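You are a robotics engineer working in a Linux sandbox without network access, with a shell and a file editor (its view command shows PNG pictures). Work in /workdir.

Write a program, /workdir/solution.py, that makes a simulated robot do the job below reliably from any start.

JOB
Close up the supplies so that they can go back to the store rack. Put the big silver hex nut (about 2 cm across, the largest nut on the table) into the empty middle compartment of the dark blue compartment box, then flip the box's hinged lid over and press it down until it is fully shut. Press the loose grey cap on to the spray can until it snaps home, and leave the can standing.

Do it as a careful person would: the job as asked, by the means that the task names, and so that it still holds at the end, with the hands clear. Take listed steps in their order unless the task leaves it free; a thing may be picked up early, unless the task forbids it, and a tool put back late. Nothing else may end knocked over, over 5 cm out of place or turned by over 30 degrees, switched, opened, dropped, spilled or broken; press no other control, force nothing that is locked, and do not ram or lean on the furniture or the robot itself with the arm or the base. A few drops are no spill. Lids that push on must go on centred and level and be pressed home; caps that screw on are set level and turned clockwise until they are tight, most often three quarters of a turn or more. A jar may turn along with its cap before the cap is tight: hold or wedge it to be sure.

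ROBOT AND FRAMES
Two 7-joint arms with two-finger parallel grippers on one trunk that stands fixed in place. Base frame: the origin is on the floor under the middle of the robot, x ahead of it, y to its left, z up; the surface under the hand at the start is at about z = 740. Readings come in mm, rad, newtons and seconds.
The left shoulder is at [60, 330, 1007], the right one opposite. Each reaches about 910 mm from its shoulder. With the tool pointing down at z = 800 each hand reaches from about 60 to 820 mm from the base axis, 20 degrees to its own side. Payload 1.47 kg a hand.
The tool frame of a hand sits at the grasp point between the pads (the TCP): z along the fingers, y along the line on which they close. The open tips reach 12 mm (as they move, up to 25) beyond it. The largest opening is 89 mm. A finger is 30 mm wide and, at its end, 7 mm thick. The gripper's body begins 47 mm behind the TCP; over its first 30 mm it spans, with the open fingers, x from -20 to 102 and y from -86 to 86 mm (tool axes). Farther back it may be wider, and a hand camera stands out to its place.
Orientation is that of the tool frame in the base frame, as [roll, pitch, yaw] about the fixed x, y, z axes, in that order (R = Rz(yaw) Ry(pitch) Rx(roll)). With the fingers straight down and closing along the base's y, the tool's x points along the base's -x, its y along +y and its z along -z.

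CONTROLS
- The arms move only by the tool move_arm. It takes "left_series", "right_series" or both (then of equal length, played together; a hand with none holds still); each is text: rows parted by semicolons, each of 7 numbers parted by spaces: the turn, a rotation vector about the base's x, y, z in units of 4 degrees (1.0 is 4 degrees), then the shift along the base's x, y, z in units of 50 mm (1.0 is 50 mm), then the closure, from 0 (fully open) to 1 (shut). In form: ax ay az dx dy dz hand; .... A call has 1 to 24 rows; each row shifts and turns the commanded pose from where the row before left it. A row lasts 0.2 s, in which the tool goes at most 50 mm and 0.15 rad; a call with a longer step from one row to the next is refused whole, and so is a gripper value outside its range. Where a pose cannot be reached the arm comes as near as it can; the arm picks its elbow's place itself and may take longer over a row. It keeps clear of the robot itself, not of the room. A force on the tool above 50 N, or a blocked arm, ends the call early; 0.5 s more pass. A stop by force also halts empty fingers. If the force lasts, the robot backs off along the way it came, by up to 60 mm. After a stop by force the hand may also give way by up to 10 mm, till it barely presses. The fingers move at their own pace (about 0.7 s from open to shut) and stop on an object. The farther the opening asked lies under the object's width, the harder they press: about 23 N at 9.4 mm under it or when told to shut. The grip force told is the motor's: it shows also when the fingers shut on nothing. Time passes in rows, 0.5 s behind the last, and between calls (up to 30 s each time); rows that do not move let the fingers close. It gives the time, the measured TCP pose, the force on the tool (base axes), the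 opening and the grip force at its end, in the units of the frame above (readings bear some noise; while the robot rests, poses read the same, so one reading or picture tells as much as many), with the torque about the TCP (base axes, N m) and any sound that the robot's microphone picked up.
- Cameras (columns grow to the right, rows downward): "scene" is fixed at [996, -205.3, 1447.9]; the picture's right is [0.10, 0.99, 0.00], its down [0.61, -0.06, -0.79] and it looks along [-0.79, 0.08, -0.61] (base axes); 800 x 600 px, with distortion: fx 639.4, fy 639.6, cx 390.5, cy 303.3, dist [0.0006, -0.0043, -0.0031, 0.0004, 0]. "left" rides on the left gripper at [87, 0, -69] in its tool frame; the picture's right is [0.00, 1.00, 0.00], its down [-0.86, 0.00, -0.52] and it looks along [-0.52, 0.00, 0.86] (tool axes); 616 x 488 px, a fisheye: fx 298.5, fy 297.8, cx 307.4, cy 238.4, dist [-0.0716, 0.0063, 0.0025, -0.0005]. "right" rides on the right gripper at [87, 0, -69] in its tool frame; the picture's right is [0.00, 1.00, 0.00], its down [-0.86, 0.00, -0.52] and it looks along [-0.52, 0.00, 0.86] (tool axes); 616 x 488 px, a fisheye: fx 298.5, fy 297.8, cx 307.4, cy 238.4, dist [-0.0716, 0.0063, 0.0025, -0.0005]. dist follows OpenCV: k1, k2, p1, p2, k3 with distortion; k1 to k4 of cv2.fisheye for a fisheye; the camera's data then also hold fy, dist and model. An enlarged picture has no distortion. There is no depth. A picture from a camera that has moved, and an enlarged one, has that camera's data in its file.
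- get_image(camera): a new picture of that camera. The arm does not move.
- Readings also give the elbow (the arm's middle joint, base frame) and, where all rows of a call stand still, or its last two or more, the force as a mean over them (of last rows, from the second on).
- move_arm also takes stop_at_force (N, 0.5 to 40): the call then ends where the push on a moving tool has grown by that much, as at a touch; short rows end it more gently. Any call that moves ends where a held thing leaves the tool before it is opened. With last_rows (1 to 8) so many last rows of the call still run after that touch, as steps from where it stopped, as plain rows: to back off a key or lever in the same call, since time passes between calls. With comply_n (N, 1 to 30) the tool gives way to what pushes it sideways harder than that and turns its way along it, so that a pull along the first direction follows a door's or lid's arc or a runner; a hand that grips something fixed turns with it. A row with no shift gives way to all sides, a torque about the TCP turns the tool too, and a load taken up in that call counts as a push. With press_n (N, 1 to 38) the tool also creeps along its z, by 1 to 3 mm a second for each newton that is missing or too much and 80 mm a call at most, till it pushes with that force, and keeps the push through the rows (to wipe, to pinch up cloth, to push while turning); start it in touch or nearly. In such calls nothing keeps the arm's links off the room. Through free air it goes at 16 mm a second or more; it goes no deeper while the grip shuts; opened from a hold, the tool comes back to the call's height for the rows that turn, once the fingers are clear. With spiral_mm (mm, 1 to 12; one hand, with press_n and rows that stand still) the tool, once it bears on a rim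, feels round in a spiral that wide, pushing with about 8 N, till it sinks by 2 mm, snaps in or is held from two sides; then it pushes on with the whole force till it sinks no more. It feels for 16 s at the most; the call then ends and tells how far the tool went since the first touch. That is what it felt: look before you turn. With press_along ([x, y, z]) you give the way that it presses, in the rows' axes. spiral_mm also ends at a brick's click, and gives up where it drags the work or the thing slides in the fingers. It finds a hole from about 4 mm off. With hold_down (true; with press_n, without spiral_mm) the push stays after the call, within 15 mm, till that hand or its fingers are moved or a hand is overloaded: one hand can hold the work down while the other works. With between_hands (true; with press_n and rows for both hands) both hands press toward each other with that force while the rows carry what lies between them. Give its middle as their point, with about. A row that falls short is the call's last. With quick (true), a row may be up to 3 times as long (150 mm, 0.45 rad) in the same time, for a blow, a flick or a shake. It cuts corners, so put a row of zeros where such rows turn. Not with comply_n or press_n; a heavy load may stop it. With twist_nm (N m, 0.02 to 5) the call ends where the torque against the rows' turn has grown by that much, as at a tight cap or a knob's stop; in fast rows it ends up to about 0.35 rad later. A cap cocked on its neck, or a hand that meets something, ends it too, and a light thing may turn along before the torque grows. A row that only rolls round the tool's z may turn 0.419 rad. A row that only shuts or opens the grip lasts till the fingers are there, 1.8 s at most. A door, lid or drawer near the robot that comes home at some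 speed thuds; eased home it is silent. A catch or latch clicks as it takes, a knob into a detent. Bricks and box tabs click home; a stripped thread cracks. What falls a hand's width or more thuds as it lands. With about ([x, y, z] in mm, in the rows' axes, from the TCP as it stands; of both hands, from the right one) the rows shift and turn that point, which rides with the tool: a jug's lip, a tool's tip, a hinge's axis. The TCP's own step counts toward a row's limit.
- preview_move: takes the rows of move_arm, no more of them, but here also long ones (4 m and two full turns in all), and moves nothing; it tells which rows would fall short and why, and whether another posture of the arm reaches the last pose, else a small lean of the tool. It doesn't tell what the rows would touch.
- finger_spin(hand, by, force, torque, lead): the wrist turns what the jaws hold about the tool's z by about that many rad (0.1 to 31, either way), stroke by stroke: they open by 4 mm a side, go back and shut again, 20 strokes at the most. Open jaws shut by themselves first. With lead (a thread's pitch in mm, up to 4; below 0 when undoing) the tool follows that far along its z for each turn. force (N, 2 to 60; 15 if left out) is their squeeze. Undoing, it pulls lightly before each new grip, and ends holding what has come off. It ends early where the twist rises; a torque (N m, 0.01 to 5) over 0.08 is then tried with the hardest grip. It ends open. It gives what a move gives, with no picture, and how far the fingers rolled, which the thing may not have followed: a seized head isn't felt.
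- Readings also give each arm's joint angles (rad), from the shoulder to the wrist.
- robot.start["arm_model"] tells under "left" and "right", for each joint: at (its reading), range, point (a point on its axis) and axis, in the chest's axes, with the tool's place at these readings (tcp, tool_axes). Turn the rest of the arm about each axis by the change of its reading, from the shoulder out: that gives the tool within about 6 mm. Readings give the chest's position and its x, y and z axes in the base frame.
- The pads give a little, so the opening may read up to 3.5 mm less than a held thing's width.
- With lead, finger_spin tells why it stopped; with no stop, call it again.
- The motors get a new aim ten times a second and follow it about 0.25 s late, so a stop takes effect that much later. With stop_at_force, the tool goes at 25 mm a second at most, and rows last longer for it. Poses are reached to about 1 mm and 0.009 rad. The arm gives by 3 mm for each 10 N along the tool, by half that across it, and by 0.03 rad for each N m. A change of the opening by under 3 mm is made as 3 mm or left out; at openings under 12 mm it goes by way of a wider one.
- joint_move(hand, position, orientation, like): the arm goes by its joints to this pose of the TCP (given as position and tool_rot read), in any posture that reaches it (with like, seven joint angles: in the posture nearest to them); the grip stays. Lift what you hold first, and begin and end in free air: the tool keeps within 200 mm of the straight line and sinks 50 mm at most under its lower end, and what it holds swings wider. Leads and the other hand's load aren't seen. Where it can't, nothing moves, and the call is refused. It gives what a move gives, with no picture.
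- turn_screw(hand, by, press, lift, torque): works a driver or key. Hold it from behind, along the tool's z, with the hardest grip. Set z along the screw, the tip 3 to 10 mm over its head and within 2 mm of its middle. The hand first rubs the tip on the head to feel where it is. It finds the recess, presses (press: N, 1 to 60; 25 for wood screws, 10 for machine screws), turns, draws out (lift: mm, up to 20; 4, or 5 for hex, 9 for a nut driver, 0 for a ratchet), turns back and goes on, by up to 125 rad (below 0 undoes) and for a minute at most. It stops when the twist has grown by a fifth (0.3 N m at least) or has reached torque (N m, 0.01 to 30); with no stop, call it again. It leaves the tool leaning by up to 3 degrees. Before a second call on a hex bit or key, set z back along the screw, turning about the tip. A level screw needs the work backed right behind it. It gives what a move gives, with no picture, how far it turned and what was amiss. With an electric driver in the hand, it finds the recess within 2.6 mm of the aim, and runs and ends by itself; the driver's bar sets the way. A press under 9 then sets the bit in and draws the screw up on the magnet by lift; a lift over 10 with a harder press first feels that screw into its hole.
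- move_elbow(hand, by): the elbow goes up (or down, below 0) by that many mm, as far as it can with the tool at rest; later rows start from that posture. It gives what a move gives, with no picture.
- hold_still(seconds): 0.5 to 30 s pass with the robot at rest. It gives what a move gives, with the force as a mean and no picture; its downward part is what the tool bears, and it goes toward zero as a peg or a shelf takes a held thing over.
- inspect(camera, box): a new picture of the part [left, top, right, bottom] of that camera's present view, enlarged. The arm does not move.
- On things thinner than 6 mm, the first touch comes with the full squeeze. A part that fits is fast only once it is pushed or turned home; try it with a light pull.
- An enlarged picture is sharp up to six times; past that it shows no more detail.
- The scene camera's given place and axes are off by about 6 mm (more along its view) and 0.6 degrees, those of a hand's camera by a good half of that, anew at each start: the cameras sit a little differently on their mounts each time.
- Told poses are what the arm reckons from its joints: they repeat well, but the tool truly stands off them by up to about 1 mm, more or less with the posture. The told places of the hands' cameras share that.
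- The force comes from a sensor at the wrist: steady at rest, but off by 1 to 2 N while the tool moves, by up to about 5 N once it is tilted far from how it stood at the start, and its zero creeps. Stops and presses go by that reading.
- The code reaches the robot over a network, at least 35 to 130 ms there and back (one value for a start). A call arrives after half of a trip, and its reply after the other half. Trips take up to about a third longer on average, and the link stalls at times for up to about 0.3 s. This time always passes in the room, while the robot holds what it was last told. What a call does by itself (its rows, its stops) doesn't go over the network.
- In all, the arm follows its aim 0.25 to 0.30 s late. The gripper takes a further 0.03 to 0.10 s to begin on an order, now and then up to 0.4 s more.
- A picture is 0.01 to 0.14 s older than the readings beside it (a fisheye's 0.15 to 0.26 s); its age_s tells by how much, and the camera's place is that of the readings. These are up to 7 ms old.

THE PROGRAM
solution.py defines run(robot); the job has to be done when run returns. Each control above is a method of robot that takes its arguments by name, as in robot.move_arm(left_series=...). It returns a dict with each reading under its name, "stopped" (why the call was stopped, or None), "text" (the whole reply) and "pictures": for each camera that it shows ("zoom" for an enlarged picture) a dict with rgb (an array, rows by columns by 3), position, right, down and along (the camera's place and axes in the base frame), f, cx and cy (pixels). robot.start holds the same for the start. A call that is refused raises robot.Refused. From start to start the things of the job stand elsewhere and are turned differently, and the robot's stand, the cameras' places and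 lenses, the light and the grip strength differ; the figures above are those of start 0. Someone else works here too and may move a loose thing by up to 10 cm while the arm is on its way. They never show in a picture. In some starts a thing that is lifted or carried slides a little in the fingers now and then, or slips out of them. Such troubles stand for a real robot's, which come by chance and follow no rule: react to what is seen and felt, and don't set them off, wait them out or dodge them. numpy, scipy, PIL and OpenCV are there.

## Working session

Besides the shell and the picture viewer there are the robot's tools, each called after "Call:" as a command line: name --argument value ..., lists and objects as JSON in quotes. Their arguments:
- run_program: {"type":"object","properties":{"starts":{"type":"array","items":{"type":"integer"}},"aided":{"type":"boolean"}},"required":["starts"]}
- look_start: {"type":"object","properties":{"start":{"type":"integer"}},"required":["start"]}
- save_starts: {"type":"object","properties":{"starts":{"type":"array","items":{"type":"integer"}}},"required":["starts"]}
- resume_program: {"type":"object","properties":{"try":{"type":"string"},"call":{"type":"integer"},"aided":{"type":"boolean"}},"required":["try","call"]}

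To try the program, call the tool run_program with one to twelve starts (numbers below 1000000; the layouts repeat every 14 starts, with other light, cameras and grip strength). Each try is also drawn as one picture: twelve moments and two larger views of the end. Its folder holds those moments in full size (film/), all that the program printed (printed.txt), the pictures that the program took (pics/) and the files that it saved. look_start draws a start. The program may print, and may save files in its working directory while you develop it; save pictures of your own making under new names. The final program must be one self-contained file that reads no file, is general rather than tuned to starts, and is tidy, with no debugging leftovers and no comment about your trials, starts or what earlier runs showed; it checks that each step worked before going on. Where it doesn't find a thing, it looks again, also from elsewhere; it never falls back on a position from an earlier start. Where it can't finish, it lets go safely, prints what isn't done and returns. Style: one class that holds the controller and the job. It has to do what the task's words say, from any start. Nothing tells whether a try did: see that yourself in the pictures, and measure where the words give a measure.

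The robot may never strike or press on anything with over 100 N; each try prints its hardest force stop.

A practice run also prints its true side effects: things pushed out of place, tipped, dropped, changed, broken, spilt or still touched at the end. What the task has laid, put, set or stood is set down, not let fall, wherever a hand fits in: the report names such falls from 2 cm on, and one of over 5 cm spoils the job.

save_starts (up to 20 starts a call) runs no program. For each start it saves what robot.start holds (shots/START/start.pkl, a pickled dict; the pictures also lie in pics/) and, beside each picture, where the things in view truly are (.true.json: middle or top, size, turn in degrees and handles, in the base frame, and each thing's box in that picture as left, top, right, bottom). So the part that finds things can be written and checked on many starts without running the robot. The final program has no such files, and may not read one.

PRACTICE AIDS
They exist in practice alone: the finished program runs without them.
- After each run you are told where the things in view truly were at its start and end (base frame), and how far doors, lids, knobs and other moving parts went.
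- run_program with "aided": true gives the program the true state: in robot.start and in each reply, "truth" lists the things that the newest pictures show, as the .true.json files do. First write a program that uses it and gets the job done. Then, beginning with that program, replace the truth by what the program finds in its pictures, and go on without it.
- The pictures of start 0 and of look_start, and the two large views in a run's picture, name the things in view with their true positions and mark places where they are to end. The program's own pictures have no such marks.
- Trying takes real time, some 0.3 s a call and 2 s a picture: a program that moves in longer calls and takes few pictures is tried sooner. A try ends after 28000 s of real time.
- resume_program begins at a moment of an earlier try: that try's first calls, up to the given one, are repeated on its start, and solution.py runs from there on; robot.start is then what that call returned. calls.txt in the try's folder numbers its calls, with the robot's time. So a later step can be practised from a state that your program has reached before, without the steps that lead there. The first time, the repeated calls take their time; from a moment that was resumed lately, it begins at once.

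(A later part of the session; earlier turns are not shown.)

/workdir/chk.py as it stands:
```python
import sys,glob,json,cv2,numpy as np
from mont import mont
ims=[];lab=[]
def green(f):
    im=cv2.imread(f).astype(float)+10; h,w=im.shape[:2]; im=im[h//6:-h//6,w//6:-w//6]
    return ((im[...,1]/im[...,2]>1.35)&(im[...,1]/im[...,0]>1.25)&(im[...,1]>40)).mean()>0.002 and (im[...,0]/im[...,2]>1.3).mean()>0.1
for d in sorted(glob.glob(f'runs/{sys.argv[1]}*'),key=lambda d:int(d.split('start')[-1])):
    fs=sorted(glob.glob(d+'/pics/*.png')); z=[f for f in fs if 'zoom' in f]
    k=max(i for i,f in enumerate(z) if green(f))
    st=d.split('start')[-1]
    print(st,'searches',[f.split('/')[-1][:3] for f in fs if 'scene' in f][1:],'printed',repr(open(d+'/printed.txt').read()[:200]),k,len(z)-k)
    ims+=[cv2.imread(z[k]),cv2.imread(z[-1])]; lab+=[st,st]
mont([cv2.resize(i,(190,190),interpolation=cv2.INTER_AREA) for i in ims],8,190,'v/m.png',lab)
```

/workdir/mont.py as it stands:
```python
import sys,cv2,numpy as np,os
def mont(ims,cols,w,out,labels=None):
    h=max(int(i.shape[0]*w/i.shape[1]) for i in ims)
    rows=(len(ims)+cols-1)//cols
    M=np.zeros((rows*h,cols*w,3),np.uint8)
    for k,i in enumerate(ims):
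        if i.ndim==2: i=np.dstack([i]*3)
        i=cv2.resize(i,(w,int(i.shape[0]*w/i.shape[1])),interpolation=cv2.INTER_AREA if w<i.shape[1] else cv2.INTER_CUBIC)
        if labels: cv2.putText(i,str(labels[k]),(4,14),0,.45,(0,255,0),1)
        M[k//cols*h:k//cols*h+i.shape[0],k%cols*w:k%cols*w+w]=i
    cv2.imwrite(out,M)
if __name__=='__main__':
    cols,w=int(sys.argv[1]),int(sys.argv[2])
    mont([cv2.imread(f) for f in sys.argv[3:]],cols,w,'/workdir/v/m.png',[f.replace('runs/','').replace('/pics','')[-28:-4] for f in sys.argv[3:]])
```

```bash
cd /workdir && python3 chk.py 023
```

```text
124 searches ['018'] printed '' 14 11
125 searches ['011'] printed '' 13 11
126 searches ['014'] printed '' 12 12
127 searches ['018', '059'] printed '' 16 11
128 searches ['014'] printed '' 11 11
129 searches ['014', '053'] printed '' 21 11
130 searches ['011'] printed '' 12 11
131 searches ['011'] printed '' 16 11
132 searches ['015'] printed '' 13 11
133 searches ['014'] printed '' 15 12
134 searches ['018'] printed '' 13 11
135 searches ['012'] printed '' 14 11
```

View /workdir/v/m.png

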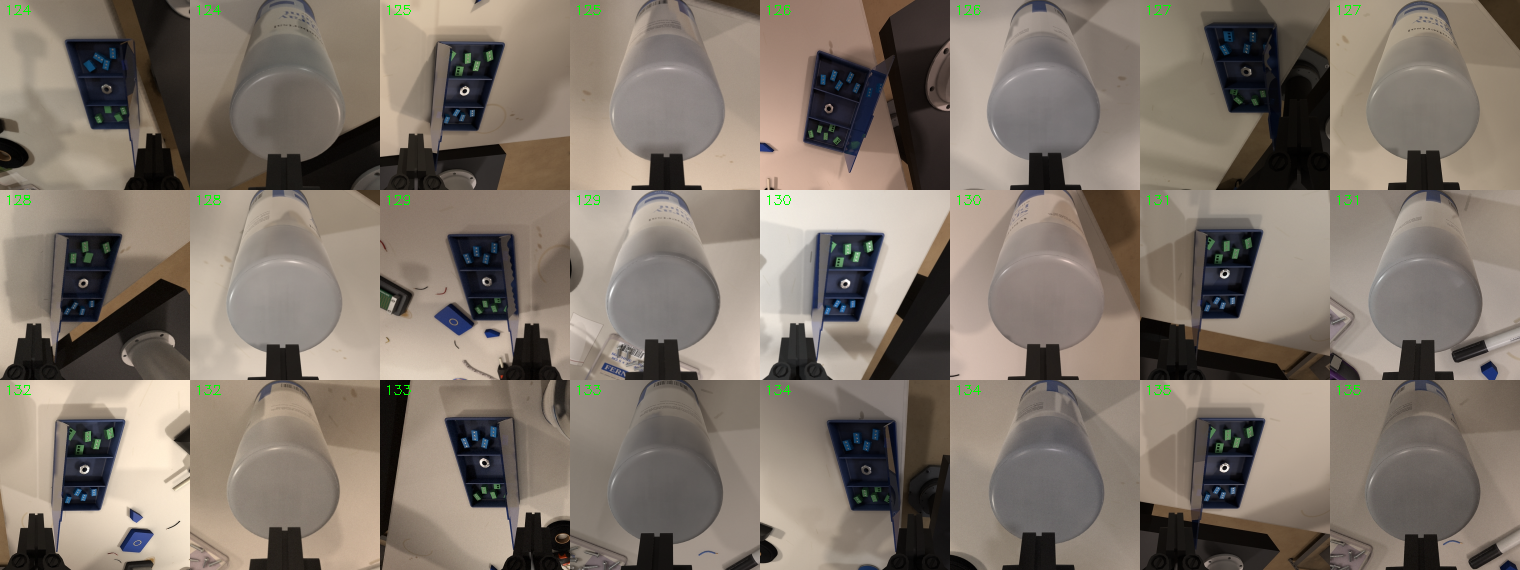

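```bash
cd /workdir && md5sum solution.py && wc -l solution.py && ls runs | tail -15 && for s in 127 129; do echo "== $s"; head -40 runs/023_start$s/calls.txt; cat runs/023_start$s/printed.txt; ls runs/023_start$s/pics | head -80 | tr '\n' ' '; echo; done; cat seq.py
```

```text
d5e2c1ee1b178a7a8f0fa075305e5781  solution.py
1197 solution.py
022_start7007
022_start8002
022_start9011
023_start124
023_start125
023_start126
023_start127
023_start128
023_start129
023_start130
023_start131
023_start132
023_start133
023_start134
023_start135
== 127
1 1.1 s move_arm
2 2.2 s hold_still
3 2.3 s get_image
4 3.6 s move_arm
5 4.7 s hold_still
6 4.8 s get_image
7 6.0 s move_arm
8 7.1 s hold_still
9 7.2 s get_image
10 8.4 s move_arm
11 9.5 s hold_still
12 9.5 s get_image
13 10.8 s move_arm
14 11.9 s hold_still
15 12.0 s get_image
16 12.5 s get_image
17 12.6 s get_image
18 12.8 s get_image
19 13.1 s inspect
20 15.0 s inspect
21 16.6 s inspect
22 16.8 s inspect
23 20.4 s move_arm
24 20.4 s preview_move
25 23.5 s move_arm
26 24.5 s hold_still
27 24.6 s inspect
28 24.9 s preview_move
29 27.8 s move_arm
30 28.6 s move_arm
31 29.7 s hold_still
32 29.7 s inspect
33 30.2 s get_image
34 30.5 s preview_move
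35 32.6 s move_arm
36 34.8 s move_arm
37 35.6 s move_arm
38 36.7 s hold_still
39 36.8 s inspect
40 39.8 s move_arm
000_left.json 000_left.png 000_right.json 000_right.png 000_scene.json 000_scene.png 003_left.json 003_left.png 006_right.json 006_right.png 010_right.json 010_right.png 013_right.json 013_right.png 017_right.json 017_right.png 018_scene.json 018_scene.png 019_left.json 019_left.png 020_right.json 020_right.png 021_zoom.json 021_zoom.png 022_zoom.json 022_zoom.png 023_zoom.json 023_zoom.png 024_zoom.json 024_zoom.png 030_zoom.json 030_zoom.png 036_zoom.json 036_zoom.png 037_right.json 037_right.png 044_zoom.json 044_zoom.png 053_zoom.json 053_zoom.png 058_zoom.json 058_zoom.png 059_scene.json 059_scene.png 060_left.json 060_left.png 061_right.json 061_right.png 062_zoom.json 062_zoom.png 066_zoom.json 066_zoom.png 067_right.json 067_right.png 075_zoom.json 075_zoom.png 084_zoom.json 084_zoom.png 094_zoom.json 094_zoom.png 099_zoom.json 099_zoom.png 103_zoom.json 103_zoom.png 109_zoom.json 109_zoom.png 117_zoom.json 117_zoom.png 130_zoom.json 130_zoom.png 136_zoom.json 136_zoom.png 140_zoom.json 140_zoom.png 141_left.json 141_left.png 149_zoom.json 149_zoom.png 156_zoom.json 156_zoom.png 
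== 129
1 1.3 s move_arm
2 2.4 s hold_still
3 2.4 s get_image
4 3.8 s move_arm
5 4.8 s hold_still
6 4.9 s get_image
7 6.3 s move_arm
8 7.4 s hold_still
9 7.4 s get_image
10 8.7 s move_arm
11 9.8 s hold_still
12 9.8 s get_image
13 10.1 s get_image
14 10.2 s get_image
15 10.3 s get_image
16 10.7 s inspect
17 12.3 s inspect
18 13.8 s inspect
19 14.1 s inspect
20 18.4 s move_arm
21 18.5 s preview_move
22 21.0 s move_arm
23 22.1 s hold_still
24 22.1 s inspect
25 22.3 s preview_move
26 26.3 s move_arm
27 27.4 s hold_still
28 27.4 s inspect
29 27.8 s get_image
30 28.0 s preview_move
31 29.8 s move_arm
32 30.6 s move_arm
33 31.6 s hold_still
34 31.7 s inspect
35 31.8 s inspect
36 32.2 s preview_move
37 34.6 s move_arm
38 40.0 s move_arm
39 42.6 s move_arm
40 43.6 s hold_still
000_left.json 000_left.png 000_right.json 000_right.png 000_scene.json 000_scene.png 003_left.json 003_left.png 006_right.json 006_right.png 010_right.json 010_right.png 013_right.json 013_right.png 014_scene.json 014_scene.png 015_left.json 015_left.png 016_right.json 016_right.png 017_zoom.json 017_zoom.png 018_zoom.json 018_zoom.png 019_zoom.json 019_zoom.png 020_zoom.json 020_zoom.png 026_zoom.json 026_zoom.png 031_zoom.json 031_zoom.png 032_right.json 032_right.png 038_zoom.json 038_zoom.png 039_zoom.json 039_zoom.png 046_zoom.json 046_zoom.png 052_zoom.json 052_zoom.png 053_scene.json 053_scene.png 054_left.json 054_left.png 055_right.json 055_right.png 056_zoom.json 056_zoom.png 060_zoom.json 060_zoom.png 065_zoom.json 065_zoom.png 071_zoom.json 071_zoom.png 072_right.json 072_right.png 073_zoom.json 073_zoom.png 074_zoom.json 074_zoom.png 081_zoom.json 081_zoom.png 094_zoom.json 094_zoom.png 104_zoom.json 104_zoom.png 109_zoom.json 109_zoom.png 113_zoom.json 113_zoom.png 118_zoom.json 118_zoom.png 125_zoom.json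 125_zoom.png 138_zoom.json 138_zoom.png 145_zoom.json 145_zoom.png 
import glob,cv2,sys
from mont import mont
ims=[];lab=[]
for a in sys.argv[2:]:
    r,i,j=a.split(':'); z=sorted(glob.glob(f'runs/{sys.argv[1]}_start{r}/pics/*zoom*.png'))[int(i):int(j)]
    for f in z: ims.append(cv2.imread(f)); lab.append(r+' '+f.split('/')[-1][:3])
mont([cv2.resize(i,(160,160),interpolation=cv2.INTER_AREA) for i in ims],9,160,'v/s.png',lab)
```

```bash
cd /workdir && cat solution.py | sed -n 1,420p
```

```text
"""Close up the supplies: nut into the box, lid shut, cap on to the spray can.

Lengths are in mm, angles in rad, and places in the base frame unless noted.
Things are found by fitting the outlines of their known shapes to the pictures.
"""
import heapq
import itertools
import re

import cv2
import numpy as np
from scipy import ndimage
from scipy.optimize import least_squares
from scipy.sparse.csgraph import dijkstra
from scipy.spatial import cKDTree
from scipy.spatial.transform import Rotation

TABLE = 740.0
AREA = (120, 700, -680, 560)          # part of the table that is searched: x0, x1, y0, y1
GRID = 3.0                            # spacing of the places in it
UP = np.array([0.0, 0.0, 1.0])

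HANDS = ("left", "right")
CAMERAS = ("scene",) + HANDS
SIDE = {"left": 1, "right": -1}
OPEN = 89.0
WRIST = 250.0                         # from the TCP back to the wrist's joint
LENS = np.array([87.0, 0.0, -69.0])   # a hand's camera in its tool frame

# Places of the left hand, mirrored for the right: x, y, z and, for a viewpoint, the wrist's twist.
PARKED = (300, 440, 1100)
VIEWPOINTS = ((330, 170, 1120, -2.5), (480, 170, 1100, -2.5), (330, 420, 1120, -2.4),
              (420, 200, 1100, 0.3), (330, 330, 1100, 1.6))

LARGE = ("box", "can", "cap")
BOX_LENGTH, BOX_WIDTH, BOX_HEIGHT, BOX_FLOOR = 160.0, 98.0, 26.0, 4.0
DIVIDER = 26.0                        # from the box's middle to each of its two dividers
HINGE_HEIGHT = 27.5
LID_UPRIGHT = np.radians(91.5)
NUT_FLATS, NUT_HEIGHT, NUT_BORE = 17.0, 8.4, 4.27
NUT_GAP = 28.0                        # opening with which the fingers go down round the nut
CAP_RADIUS, CAP_HEIGHT = 33.0, 51.0
CAP_HOLD = (0.0, 0.0, 16.0)           # the middle of the held cap in the tool frame
CAN_RADIUS, CAN_HEIGHT, CAN_SEAT = 33.0, 179.0, 147.0

# Agreement between outline and picture at which a thing counts as seen.
ENOUGH = {"box": 0.58, "nut": 0.53, "can": 0.45, "cap": 0.48}
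TRIES = 10                            # attempts at each step of the job


class CloseUpSupplies:
    """The controller and the job. A step that cannot be done raises RuntimeError."""

    def __init__(self, robot):
        self.robot = robot
        self.state = robot.start
        self.shoulder = {hand: np.add(self.state["chest position"], arm["point"][0])
                         for hand, arm in robot.start["arm_model"].items()}
        self.aim = {hand: self.measured(hand) for hand in HANDS}
        self.opening = {hand: OPEN for hand in HANDS}
        self.settled = True
        self.sounds = []

        self.taken_at = {}                             # for each hand, the stance of its last grasp
        self.shunned = {hand: [] for hand in HANDS}    # grasps that came to nothing
        self.tare = 0.0                                # upward force on the empty hand
        self.nut_laid = False
        self.cap_stood = None                          # where the cap stood when it was first taken
        self.held_cap = self.cap_shape([*CAP_HOLD, 0, 0])[0]

        self.shapes = {"box": self.box_shape, "nut": self.nut_shape, "can": self.can_shape, "cap": self.cap_shape}
        self.known = {}                                # the pose in which each thing was last seen
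        self.fresh = set()                             # things that were seen in the present attempt
        xs, ys = np.arange(*AREA[:2], GRID), np.arange(*AREA[2:], GRID)
        self.places = self.lattice(xs, ys, [TABLE]).reshape(len(xs), len(ys), 3)
        self.ground = np.zeros((len(xs), len(ys)))     # above 0 where a place looks like bare table
        self.table_tint = {}
        self.mount = {hand: np.zeros(6) for hand in HANDS}
        self.first_view = {camera: self.develop(raw, camera) for camera, raw in robot.start["pictures"].items()}

    # ------------------------------------------------------------------ motion
    # A stance of a hand is x, y, z of the TCP, the heading of the tool's x (not
    # wrapped, so that it tells the wrist's twist) and a lean from straight down
    # (a rotation vector's x and y).

    @staticmethod
    def wrap(angle, period=2 * np.pi):
        return (angle + period / 2) % period - period / 2

    def pose(self, hand):
        axes = Rotation.from_euler("xyz", self.state[hand + "_tool_rot"]).as_matrix()
        return np.array(self.state[hand + "_position"], float), axes

    def gap(self, hand):
        return self.state[hand + "_finger_gap"]

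    def holds(self, hand, name):
        low, high = {"nut": (5, 22), "cap": (45, 72)}[name]
        return self.opening[hand] == 0 and low < self.gap(hand) < high and self.state[hand + "_finger_force"] > 5

    def laden(self, hand):
        return self.holds(hand, "nut") or self.holds(hand, "cap")

    def axes_of(self, stance):
        lean = Rotation.from_rotvec([stance[4], stance[5], 0]).as_matrix()
        return lean @ self.turn(stance[3]) * [1, -1, -1]

    def measured(self, hand):
        """The stance that the readings give."""
        place, axes = self.pose(hand)
        wrist_axis = self.robot.start["arm_model"][hand]["axis"][6]
        about = self.bearing(hand, place) + self.state[hand + "_joint angles"][6] * np.sign(wrist_axis[2])
        lean = Rotation.align_vectors([axes[:, 2]], [-UP])[0]
        x = lean.inv().apply(axes[:, 0])
        heading = about + self.wrap(np.arctan2(x[1], x[0]) - about)
        return np.r_[place, heading, lean.as_rotvec()[:2]]

    def bearing(self, hand, place):
        return np.arctan2(place[1] - self.shoulder[hand][1], place[0] - self.shoulder[hand][0])

    def twist(self, hand, stance):
        return stance[3] - self.bearing(hand, stance)

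    def span(self, hand, place):
        """How far a place is from a hand's shoulder, seen from above."""
        return np.linalg.norm(place[:2] - self.shoulder[hand][:2])

    def stance(self, hand, point, heading, lean=(0, 0), offset=(0, 0, 0)):
        """The stance, within the wrist's range, that puts a tool-frame offset at a point."""
        bearing = self.bearing(hand, point)
        stance = np.r_[point, bearing + self.wrap(heading - bearing), lean]
        stance[:3] -= self.axes_of(stance) @ offset
        return stance

    @staticmethod
    def raised(stance, by):
        return stance + [0, 0, by, 0, 0, 0]

    def rows(self, hand, path, step, turn_step=0.145):
        """The rows that lead through some stances, none longer than the given steps."""
        rows, last = [], self.aim[hand]
        for target in path:
            d = target - last
            count = max(1, np.linalg.norm(d[:3]) / step, np.abs(d[3:]).sum() / turn_step)
            for stance in np.linspace(last, target, int(np.ceil(count)) + 1)[1:]:
                turn = Rotation.from_matrix(self.axes_of(stance) @ self.axes_of(last).T)
                row = [*turn.as_rotvec(degrees=True) / 4, *(stance - last)[:3] / 50,
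                       1 - self.opening[hand] / OPEN]
                rows.append(" ".join(f"{value:.5f}" for value in row))
                last = stance
        return rows

    def note(self, reply):
        self.state = reply
        self.sounds += re.findall(r"snap|pop", str(reply.get("heard", "")))

    def settle(self):
        """Pictures lag behind the readings, so let the arms come to rest for them."""
        if not self.settled:
            self.note(self.robot.hold_still(seconds=0.5))
            self.settled = True

    def play(self, hand, path, step=40, **options):
        """Move through some stances. Returns why the move was stopped, or None."""
        rows = self.rows(hand, path, step)
        for first in range(0, len(rows), 24):
            self.note(self.robot.move_arm(**{hand + "_series": ";".join(rows[first:first + 24])}, **options))
            self.settled = False
            if self.state["stopped"]:
                break
        reached = self.measured(hand)
        on_target = not self.state["stopped"] and self.near(reached, path[-1], 1.3)
        self.aim[hand] = path[-1] if on_target else reached
        return self.state["stopped"]

    @staticmethod
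    def near(a, b, tolerance):
        return np.linalg.norm(a[:3] - b[:3]) < tolerance and np.linalg.norm(a[3:] - b[3:]) < tolerance / 100

    def go(self, hand, *path, **options):
        """Move through free air. Returns whether the last stance was reached."""
        if self.play(hand, path, **options):
            return False
        if not self.near(self.aim[hand], path[-1], 1.3) and self.near(self.aim[hand], path[-1], 25):
            self.play(hand, path[-1:], **options)
        return self.near(self.aim[hand], path[-1], 4)

    def creep(self, hand, *path):
        """Like go, but slowly, and ending at a touch."""
        return self.go(hand, *path, step=5, stop_at_force=5)

    def grip(self, hand, opening):
        self.opening[hand] = opening
        self.play(hand, [self.aim[hand]])

    def touch_down(self, hand, lowest, step=3.5):
        """Sink until something is met, at most to a height. Returns whether it was met."""
        target = self.raised(self.aim[hand], lowest - self.aim[hand][2])
        return bool(self.play(hand, [target], step, stop_at_force=3))

    def press(self, hand, force):
        self.play(hand, [self.aim[hand]] * 6, press_n=force)

    def route(self, hand, target):
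        """Up and across to above a stance, over the things near the way."""
        start = self.aim[hand]
        way = np.array([start[:2], *(self.safe_track(start, target) if self.holds(hand, "nut") else []), target[:2]])
        passed = np.linspace(way[:-1], way[1:], 30)
        tops = [top for name, top, radius in (("box", 135, 260), ("can", 200, 200))
                if name not in self.known or np.linalg.norm(passed - self.known[name][:2], axis=-1).min() < radius]
        height = TABLE + max(tops + [70]) + (65 if self.holds(hand, "cap") else 45)
        route = np.linspace(start, target, len(way))
        return list(np.c_[way, np.maximum(route[:, 2], height), route[:, 3:]])

    def travel(self, hand, target):
        """Go to a stance: briskly over the things, feeling the way down between them."""
        route = self.route(hand, target)
        step = 25 if self.laden(hand) else 40
        return self.go(hand, *route, step=step) and (route[-1][2] == target[2] or self.creep(hand, target))

    def reachable(self, hand, path):
        rows = self.rows(hand, self.route(hand, path[0])[-1:] + path, step=250, turn_step=0.8)
        return "short" not in self.robot.preview_move(**{hand + "_series": ";".join(rows[:24])})["text"]

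    def stand_by(self, hands, place):
        """Take hands to their own sides, first the one that is in the other's way."""
        for hand in sorted(hands, key=lambda h: self.aim[h][1] * SIDE[h]):
            point = np.array(place[:3]) * [1, SIDE[hand], 1]
            twist = np.clip(self.twist(hand, self.aim[hand]), -2, 2) if place is PARKED else place[3] * SIDE[hand]
            target = self.stance(hand, point, self.bearing(hand, point) + twist)
            if not self.near(self.aim[hand], target, 10):
                self.travel(hand, target)

    # ------------------------------------------------------------------ shapes
    # A shape is a list of convex parts, each given by its corner points.

    @staticmethod
    def turn(yaw):
        c, s = np.cos(yaw), np.sin(yaw)
        return np.array([[c, -s, 0], [s, c, 0], [0, 0, 1]])

    @staticmethod
    def rings(profile, count=48):
        """Points on circles about the z axis, one circle for each (radius, height)."""
        a = np.arange(count) * 2 * np.pi / count
        return np.vstack([np.c_[r * np.cos(a), r * np.sin(a), np.full(count, z)]
                          for r, z in profile])

    @staticmethod
    def lattice(*axes):
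        return np.stack(np.meshgrid(*axes, indexing="ij"), -1).reshape(-1, len(axes)).astype(float)

    def on_box(self, box, points):
        """From the box's frame (x along the hinge, y from hinge to catch) to the base frame."""
        return np.asarray(points, float) @ self.turn(box[2]).T + [box[0], box[1], TABLE]

    def in_box_frame(self, place):
        box = self.known["box"]
        return (place[..., :2] - box[:2]) @ self.turn(box[2])[:2, :2]

    def on_lid(self, box, points):
        """From the lid's frame (x along the hinge, y out from it, z its outer side)."""
        swing = Rotation.from_rotvec([box[3], 0, 0])
        return self.on_box(box, swing.apply(points) + [0, -BOX_WIDTH / 2, HINGE_HEIGHT])

    def box_shape(self, box):
        """box: x, y, yaw, opening angle of the lid."""
        a, b = BOX_LENGTH / 2, BOX_WIDTH / 2

        def slab(*heights):
            return np.vstack([self.lattice([-a, a], [2.5 - b, b - 2.5], heights),
                              self.lattice([2.5 - a, a - 2.5], [-b, b], heights)])
        return [self.on_box(box, slab(1, BOX_HEIGHT)), self.on_lid(box, slab(-1, 1) + [0, b, 0])]

    def nut_shape(self, nut):
        """nut: x, y, height of its foot, yaw of a corner."""
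        corner, flat = NUT_FLATS / np.sqrt(3), NUT_FLATS / 2
        body = np.vstack([self.rings([(corner, 0.9), (corner, NUT_HEIGHT - 0.9)], 6),
                          self.rings([(flat - 0.3, 0), (flat - 0.3, NUT_HEIGHT)], 12)])
        bore = self.rings([(NUT_BORE, NUT_HEIGHT)], 24)
        return [part @ self.turn(nut[3]).T + nut[:3] for part in (body, bore)]

    def can_shape(self, can):
        """can: x, y. The parts are the body, the shoulder, the valve's rim and the nozzle."""
        dome = [(31.6, 144), (31.1, 146.4), (24.7, 158)]
        profiles = ([(32.8, 1), (32.4, 137)] + dome, dome, [(16.5, 162.8), (16.5, 165.7)], [(8.3, 166), (8, 176.4)])
        return [self.rings(profile) + [can[0], can[1], TABLE] for profile in profiles]

    def cap_shape(self, cap):
        """cap: its middle, its tilt from upright and the heading toward which it tilts."""
        half = CAP_HEIGHT / 2
        body = self.rings([(CAP_RADIUS, -half), (32.3, half - 3.5), (31, half - 0.8), (28.5, half)])
        return [Rotation.from_euler("yz", cap[3:]).apply(body) + cap[:3]]

    @staticmethod
    def cap_on_table(place, tilt=0.0, heading=0.0):
        height = CAP_RADIUS * np.sin(tilt) + CAP_HEIGHT / 2 * abs(np.cos(tilt))
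        return np.r_[place[:2], TABLE + height, tilt, heading]

    @staticmethod
    def tip_reach(gap):
        """How far the finger tips stand beyond the TCP: they swing on links 55 mm long."""
        return np.sqrt(55.0 ** 2 - (gap / 2 - 9) ** 2) - 30

    def hand_blocks(self, gap):
        """The hand as blocks (lowest and highest corner) in the tool frame; the camera's last."""
        g, t = gap / 2, self.tip_reach(gap)
        side = [(16, g, g + 7, t - 41, t), (8, g + 6, g + 13, t - 41, t - 9),
                (14, g, g + 18, -47, t - 41), (8, g + 10, g + 33, t - 70, t - 48),
                (7, g + 25, 54 + 0.72 * g, -90, t - 62)]
        blocks = [((-x, min(s * y0, s * y1), z0), (x, max(s * y0, s * y1), z1))
                  for x, y0, y1, z0, z1 in side for s in (-1, 1)]
        blocks += [((-28, -52, -80), (28, 52, -47)), ((-38, -53, -200), (38, 53, -80)),
                   ((-60, -60, -300), (60, 60, -200)),
                   ((-58, -18, -121), (-30, 18, -82)),
                   ((30, -6, -128), (85, 6, -88)), ((74, -12, -100), (108, 12, -66))]
        return np.array(blocks, float)

    def arm_shape(self, hand, own_view):
        """An arm with its hand and load, or only as much of it as its own camera sees."""
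        place, axes = self.pose(hand)
        blocks = self.hand_blocks(self.gap(hand))
        parts = [self.lattice(*np.linspace(low, high, 6).T) for low, high in blocks[:-2 if own_view else None]]
        parts = [part @ axes.T + place for part in parts + [self.held_cap] * self.holds(hand, "cap")]
        joints = [self.shoulder[hand] - 250 * UP, self.shoulder[hand], self.state[hand + "_elbow"],
                  place - WRIST * axes[:, 2]]
        ball = self.rings([(30, -48), (56, -16), (56, 16), (30, 48)], 10)
        for a, b in zip(joints, joints[1:]):
            parts += [ball + point for point in np.linspace(a, b, 9)]
        return parts

    # ---------------------------------------------------------------- pictures

    @staticmethod
    def project(pic, points):
        """Pixels of points; those that the lens cannot see land far outside the picture."""
        d = np.asarray(points, float) - pic["position"]
        x, y, z = d @ pic["right"], d @ pic["down"], d @ pic["along"]
        k = pic.get("dist")
        r = np.hypot(x, y) + 1e-9
        if pic.get("model") == "fisheye":
            t = np.arctan2(r, z)
            scale = t * np.polyval([*k[::-1], 1], t * t) / r
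            u, v, seen = x * scale, y * scale, t < 1.3
        else:
            seen = r < (4 if k is None else 1.5) * z
            u, v = x / np.maximum(z, 1), y / np.maximum(z, 1)
            if k is not None:
                q = u * u + v * v
                gain = 1 + q * (k[0] + q * (k[1] + q * k[4]))
                u, v = (u * gain + 2 * k[2] * u * v + k[3] * (q + 2 * u * u),
                        v * gain + 2 * k[3] * u * v + k[2] * (q + 2 * v * v))
        pixels = np.stack([pic["cx"] + pic["f"] * u, pic["cy"] + pic.get("fy", pic["f"]) * v], -1)
        return np.where(seen[..., None], pixels, -1e4)

    @staticmethod
    def sample(image, pixels):
        """An image's values at any array of pixel positions; 0 outside of it."""
        grid = np.resize(pixels.astype(np.float32), (pixels.size // 512 + 1, 256, 2))
        return np.resize(cv2.remap(image, grid, None, cv2.INTER_LINEAR), pixels.shape[:-1] + image.shape[2:])

    @staticmethod
    def scale_at(pic, point):
        """Pixels for each mm at a point."""
        d = point - pic["position"]
        return pic["f"] / (np.linalg.norm(d) if pic.get("model") == "fisheye"
                           else max(d @ pic["along"], 1))

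    def cover(self, pic, parts):
        """Mask of the pixels that convex parts cover, with a small margin."""
        mask = np.zeros(pic["rgb"].shape[:2], np.uint8)
        for part in parts:
            pixels = self.project(pic, part)
            pixels = pixels[pixels[:, 0] > -1e4].round().astype(np.int32)
            if len(pixels) > 2:
                cv2.fillConvexPoly(mask, cv2.convexHull(pixels), 1)
        return cv2.dilate(mask, np.ones((9, 9), np.uint8)) > 0

    def look(self, camera):
        self.settle()
        pic = self.develop(self.robot.get_image(camera=camera)["pictures"][camera], camera)
        self.note_ground(pic)
        return pic

    def zoom(self, camera, points, masked=True):
        """An enlarged picture of some points, or None if they are out of the camera's view."""
        self.settle()
        view = dict(self.first_view[camera])
        if camera in HANDS:
            (then, axes_then), (now, axes_now) = view["tool"], self.pose(camera)
            turn = axes_now @ axes_then.T
            view.update({key: turn @ view[key] for key in ("right", "down", "along")},
                        position=now + turn @ (view["position"] - then), tool=(now, axes_now))
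            view.update(self.remount(view, self.mount[camera]))
        pixels = self.project(view, points)
        size = np.array(view["rgb"].shape[1::-1])
        if np.all((pixels > 0) & (pixels < size), axis=1).mean() < 0.4:
            return None
        pixels = pixels[pixels[:, 0] > -1e4]
        middle = (pixels.min(0) + pixels.max(0)) / 2
        half = np.maximum(np.ptp(pixels, axis=0) / 2, size[1] / 12)
        box = np.clip([middle - half, middle + half], 0, size).round().astype(int).ravel().tolist()
        try:
            return self.develop(self.robot.inspect(camera=camera, box=box)["pictures"]["zoom"], camera, masked)
        except self.robot.Refused:
            return None

    def develop(self, raw, camera, masked=True):
        """Add to a picture its corrected pose, its free pixels, its colours and its edges."""
        pic = dict(raw, camera=camera)
        for key in ("position", "right", "down", "along"):
            pic[key] = np.array(raw[key], float)
        rgb = np.asarray(raw["rgb"], np.float32)
        free = np.zeros(rgb.shape[:2], bool)
        free[3:-3, 3:-3] = True
        if pic.get("model") == "fisheye":
            rows, cols = np.indices(free.shape)
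            free &= np.hypot(cols - pic["cx"], rows - pic["cy"]) < free.shape[1] / 2 - 8
        if camera in HANDS:
            pic["tool"] = self.pose(camera)
```

```bash
cd /workdir && python3 seq.py 023 127:4:13 129:4:13 && sed -n 38,62p runs/023_start127/calls.txt | tr '\n' '|'; echo; sed -n 38,62p runs/023_start129/calls.txt | tr '\n' '|'; ls runs/023_start127
```

```text
38 36.7 s hold_still|39 36.8 s inspect|40 39.8 s move_arm|41 41.0 s move_arm|42 42.0 s move_arm|43 42.1 s preview_move|44 46.4 s move_arm|45 47.4 s hold_still|46 47.5 s inspect|47 47.7 s preview_move|48 51.4 s move_arm|49 52.4 s hold_still|50 52.5 s inspect|51 53.0 s get_image|52 53.2 s get_image|53 53.3 s get_image|54 53.5 s inspect|55 53.9 s preview_move|56 56.7 s move_arm|57 57.8 s hold_still|58 57.9 s inspect|59 58.4 s get_image|60 58.7 s preview_move|61 59.9 s move_arm|62 64.8 s move_arm|
38 40.0 s move_arm|39 42.6 s move_arm|40 43.6 s hold_still|41 43.7 s inspect|42 43.9 s preview_move|43 45.9 s move_arm|44 46.7 s move_arm|45 47.8 s hold_still|46 47.8 s inspect|47 48.3 s get_image|48 48.4 s get_image|49 48.5 s get_image|50 48.6 s inspect|51 49.1 s preview_move|52 51.2 s move_arm|53 52.3 s hold_still|54 52.3 s inspect|55 52.8 s preview_move|56 56.4 s move_arm|57 57.4 s hold_still|58 57.5 s inspect|59 57.7 s preview_move|60 61.3 s move_arm|61 62.1 s move_arm|62 63.1 s hold_still|calls.txt
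film
film.png
pics
printed.txt
solution.py
```

View /workdir/v/s.png

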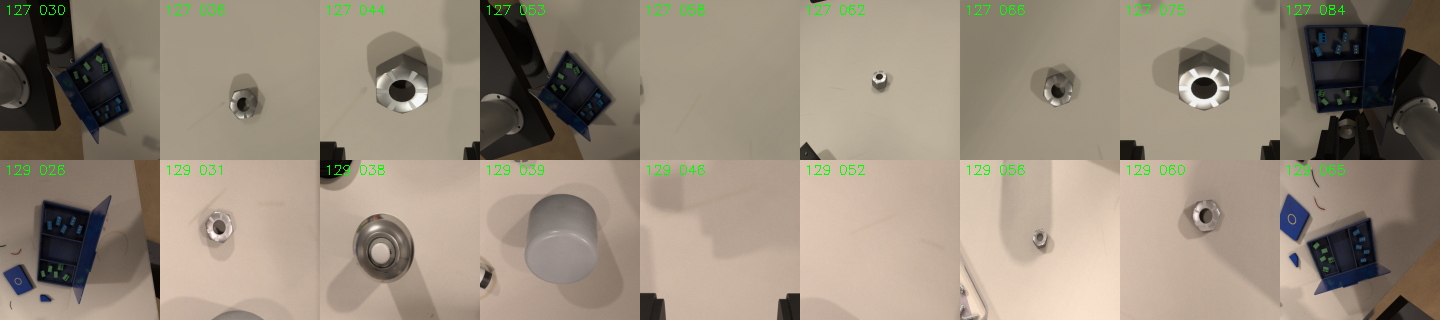

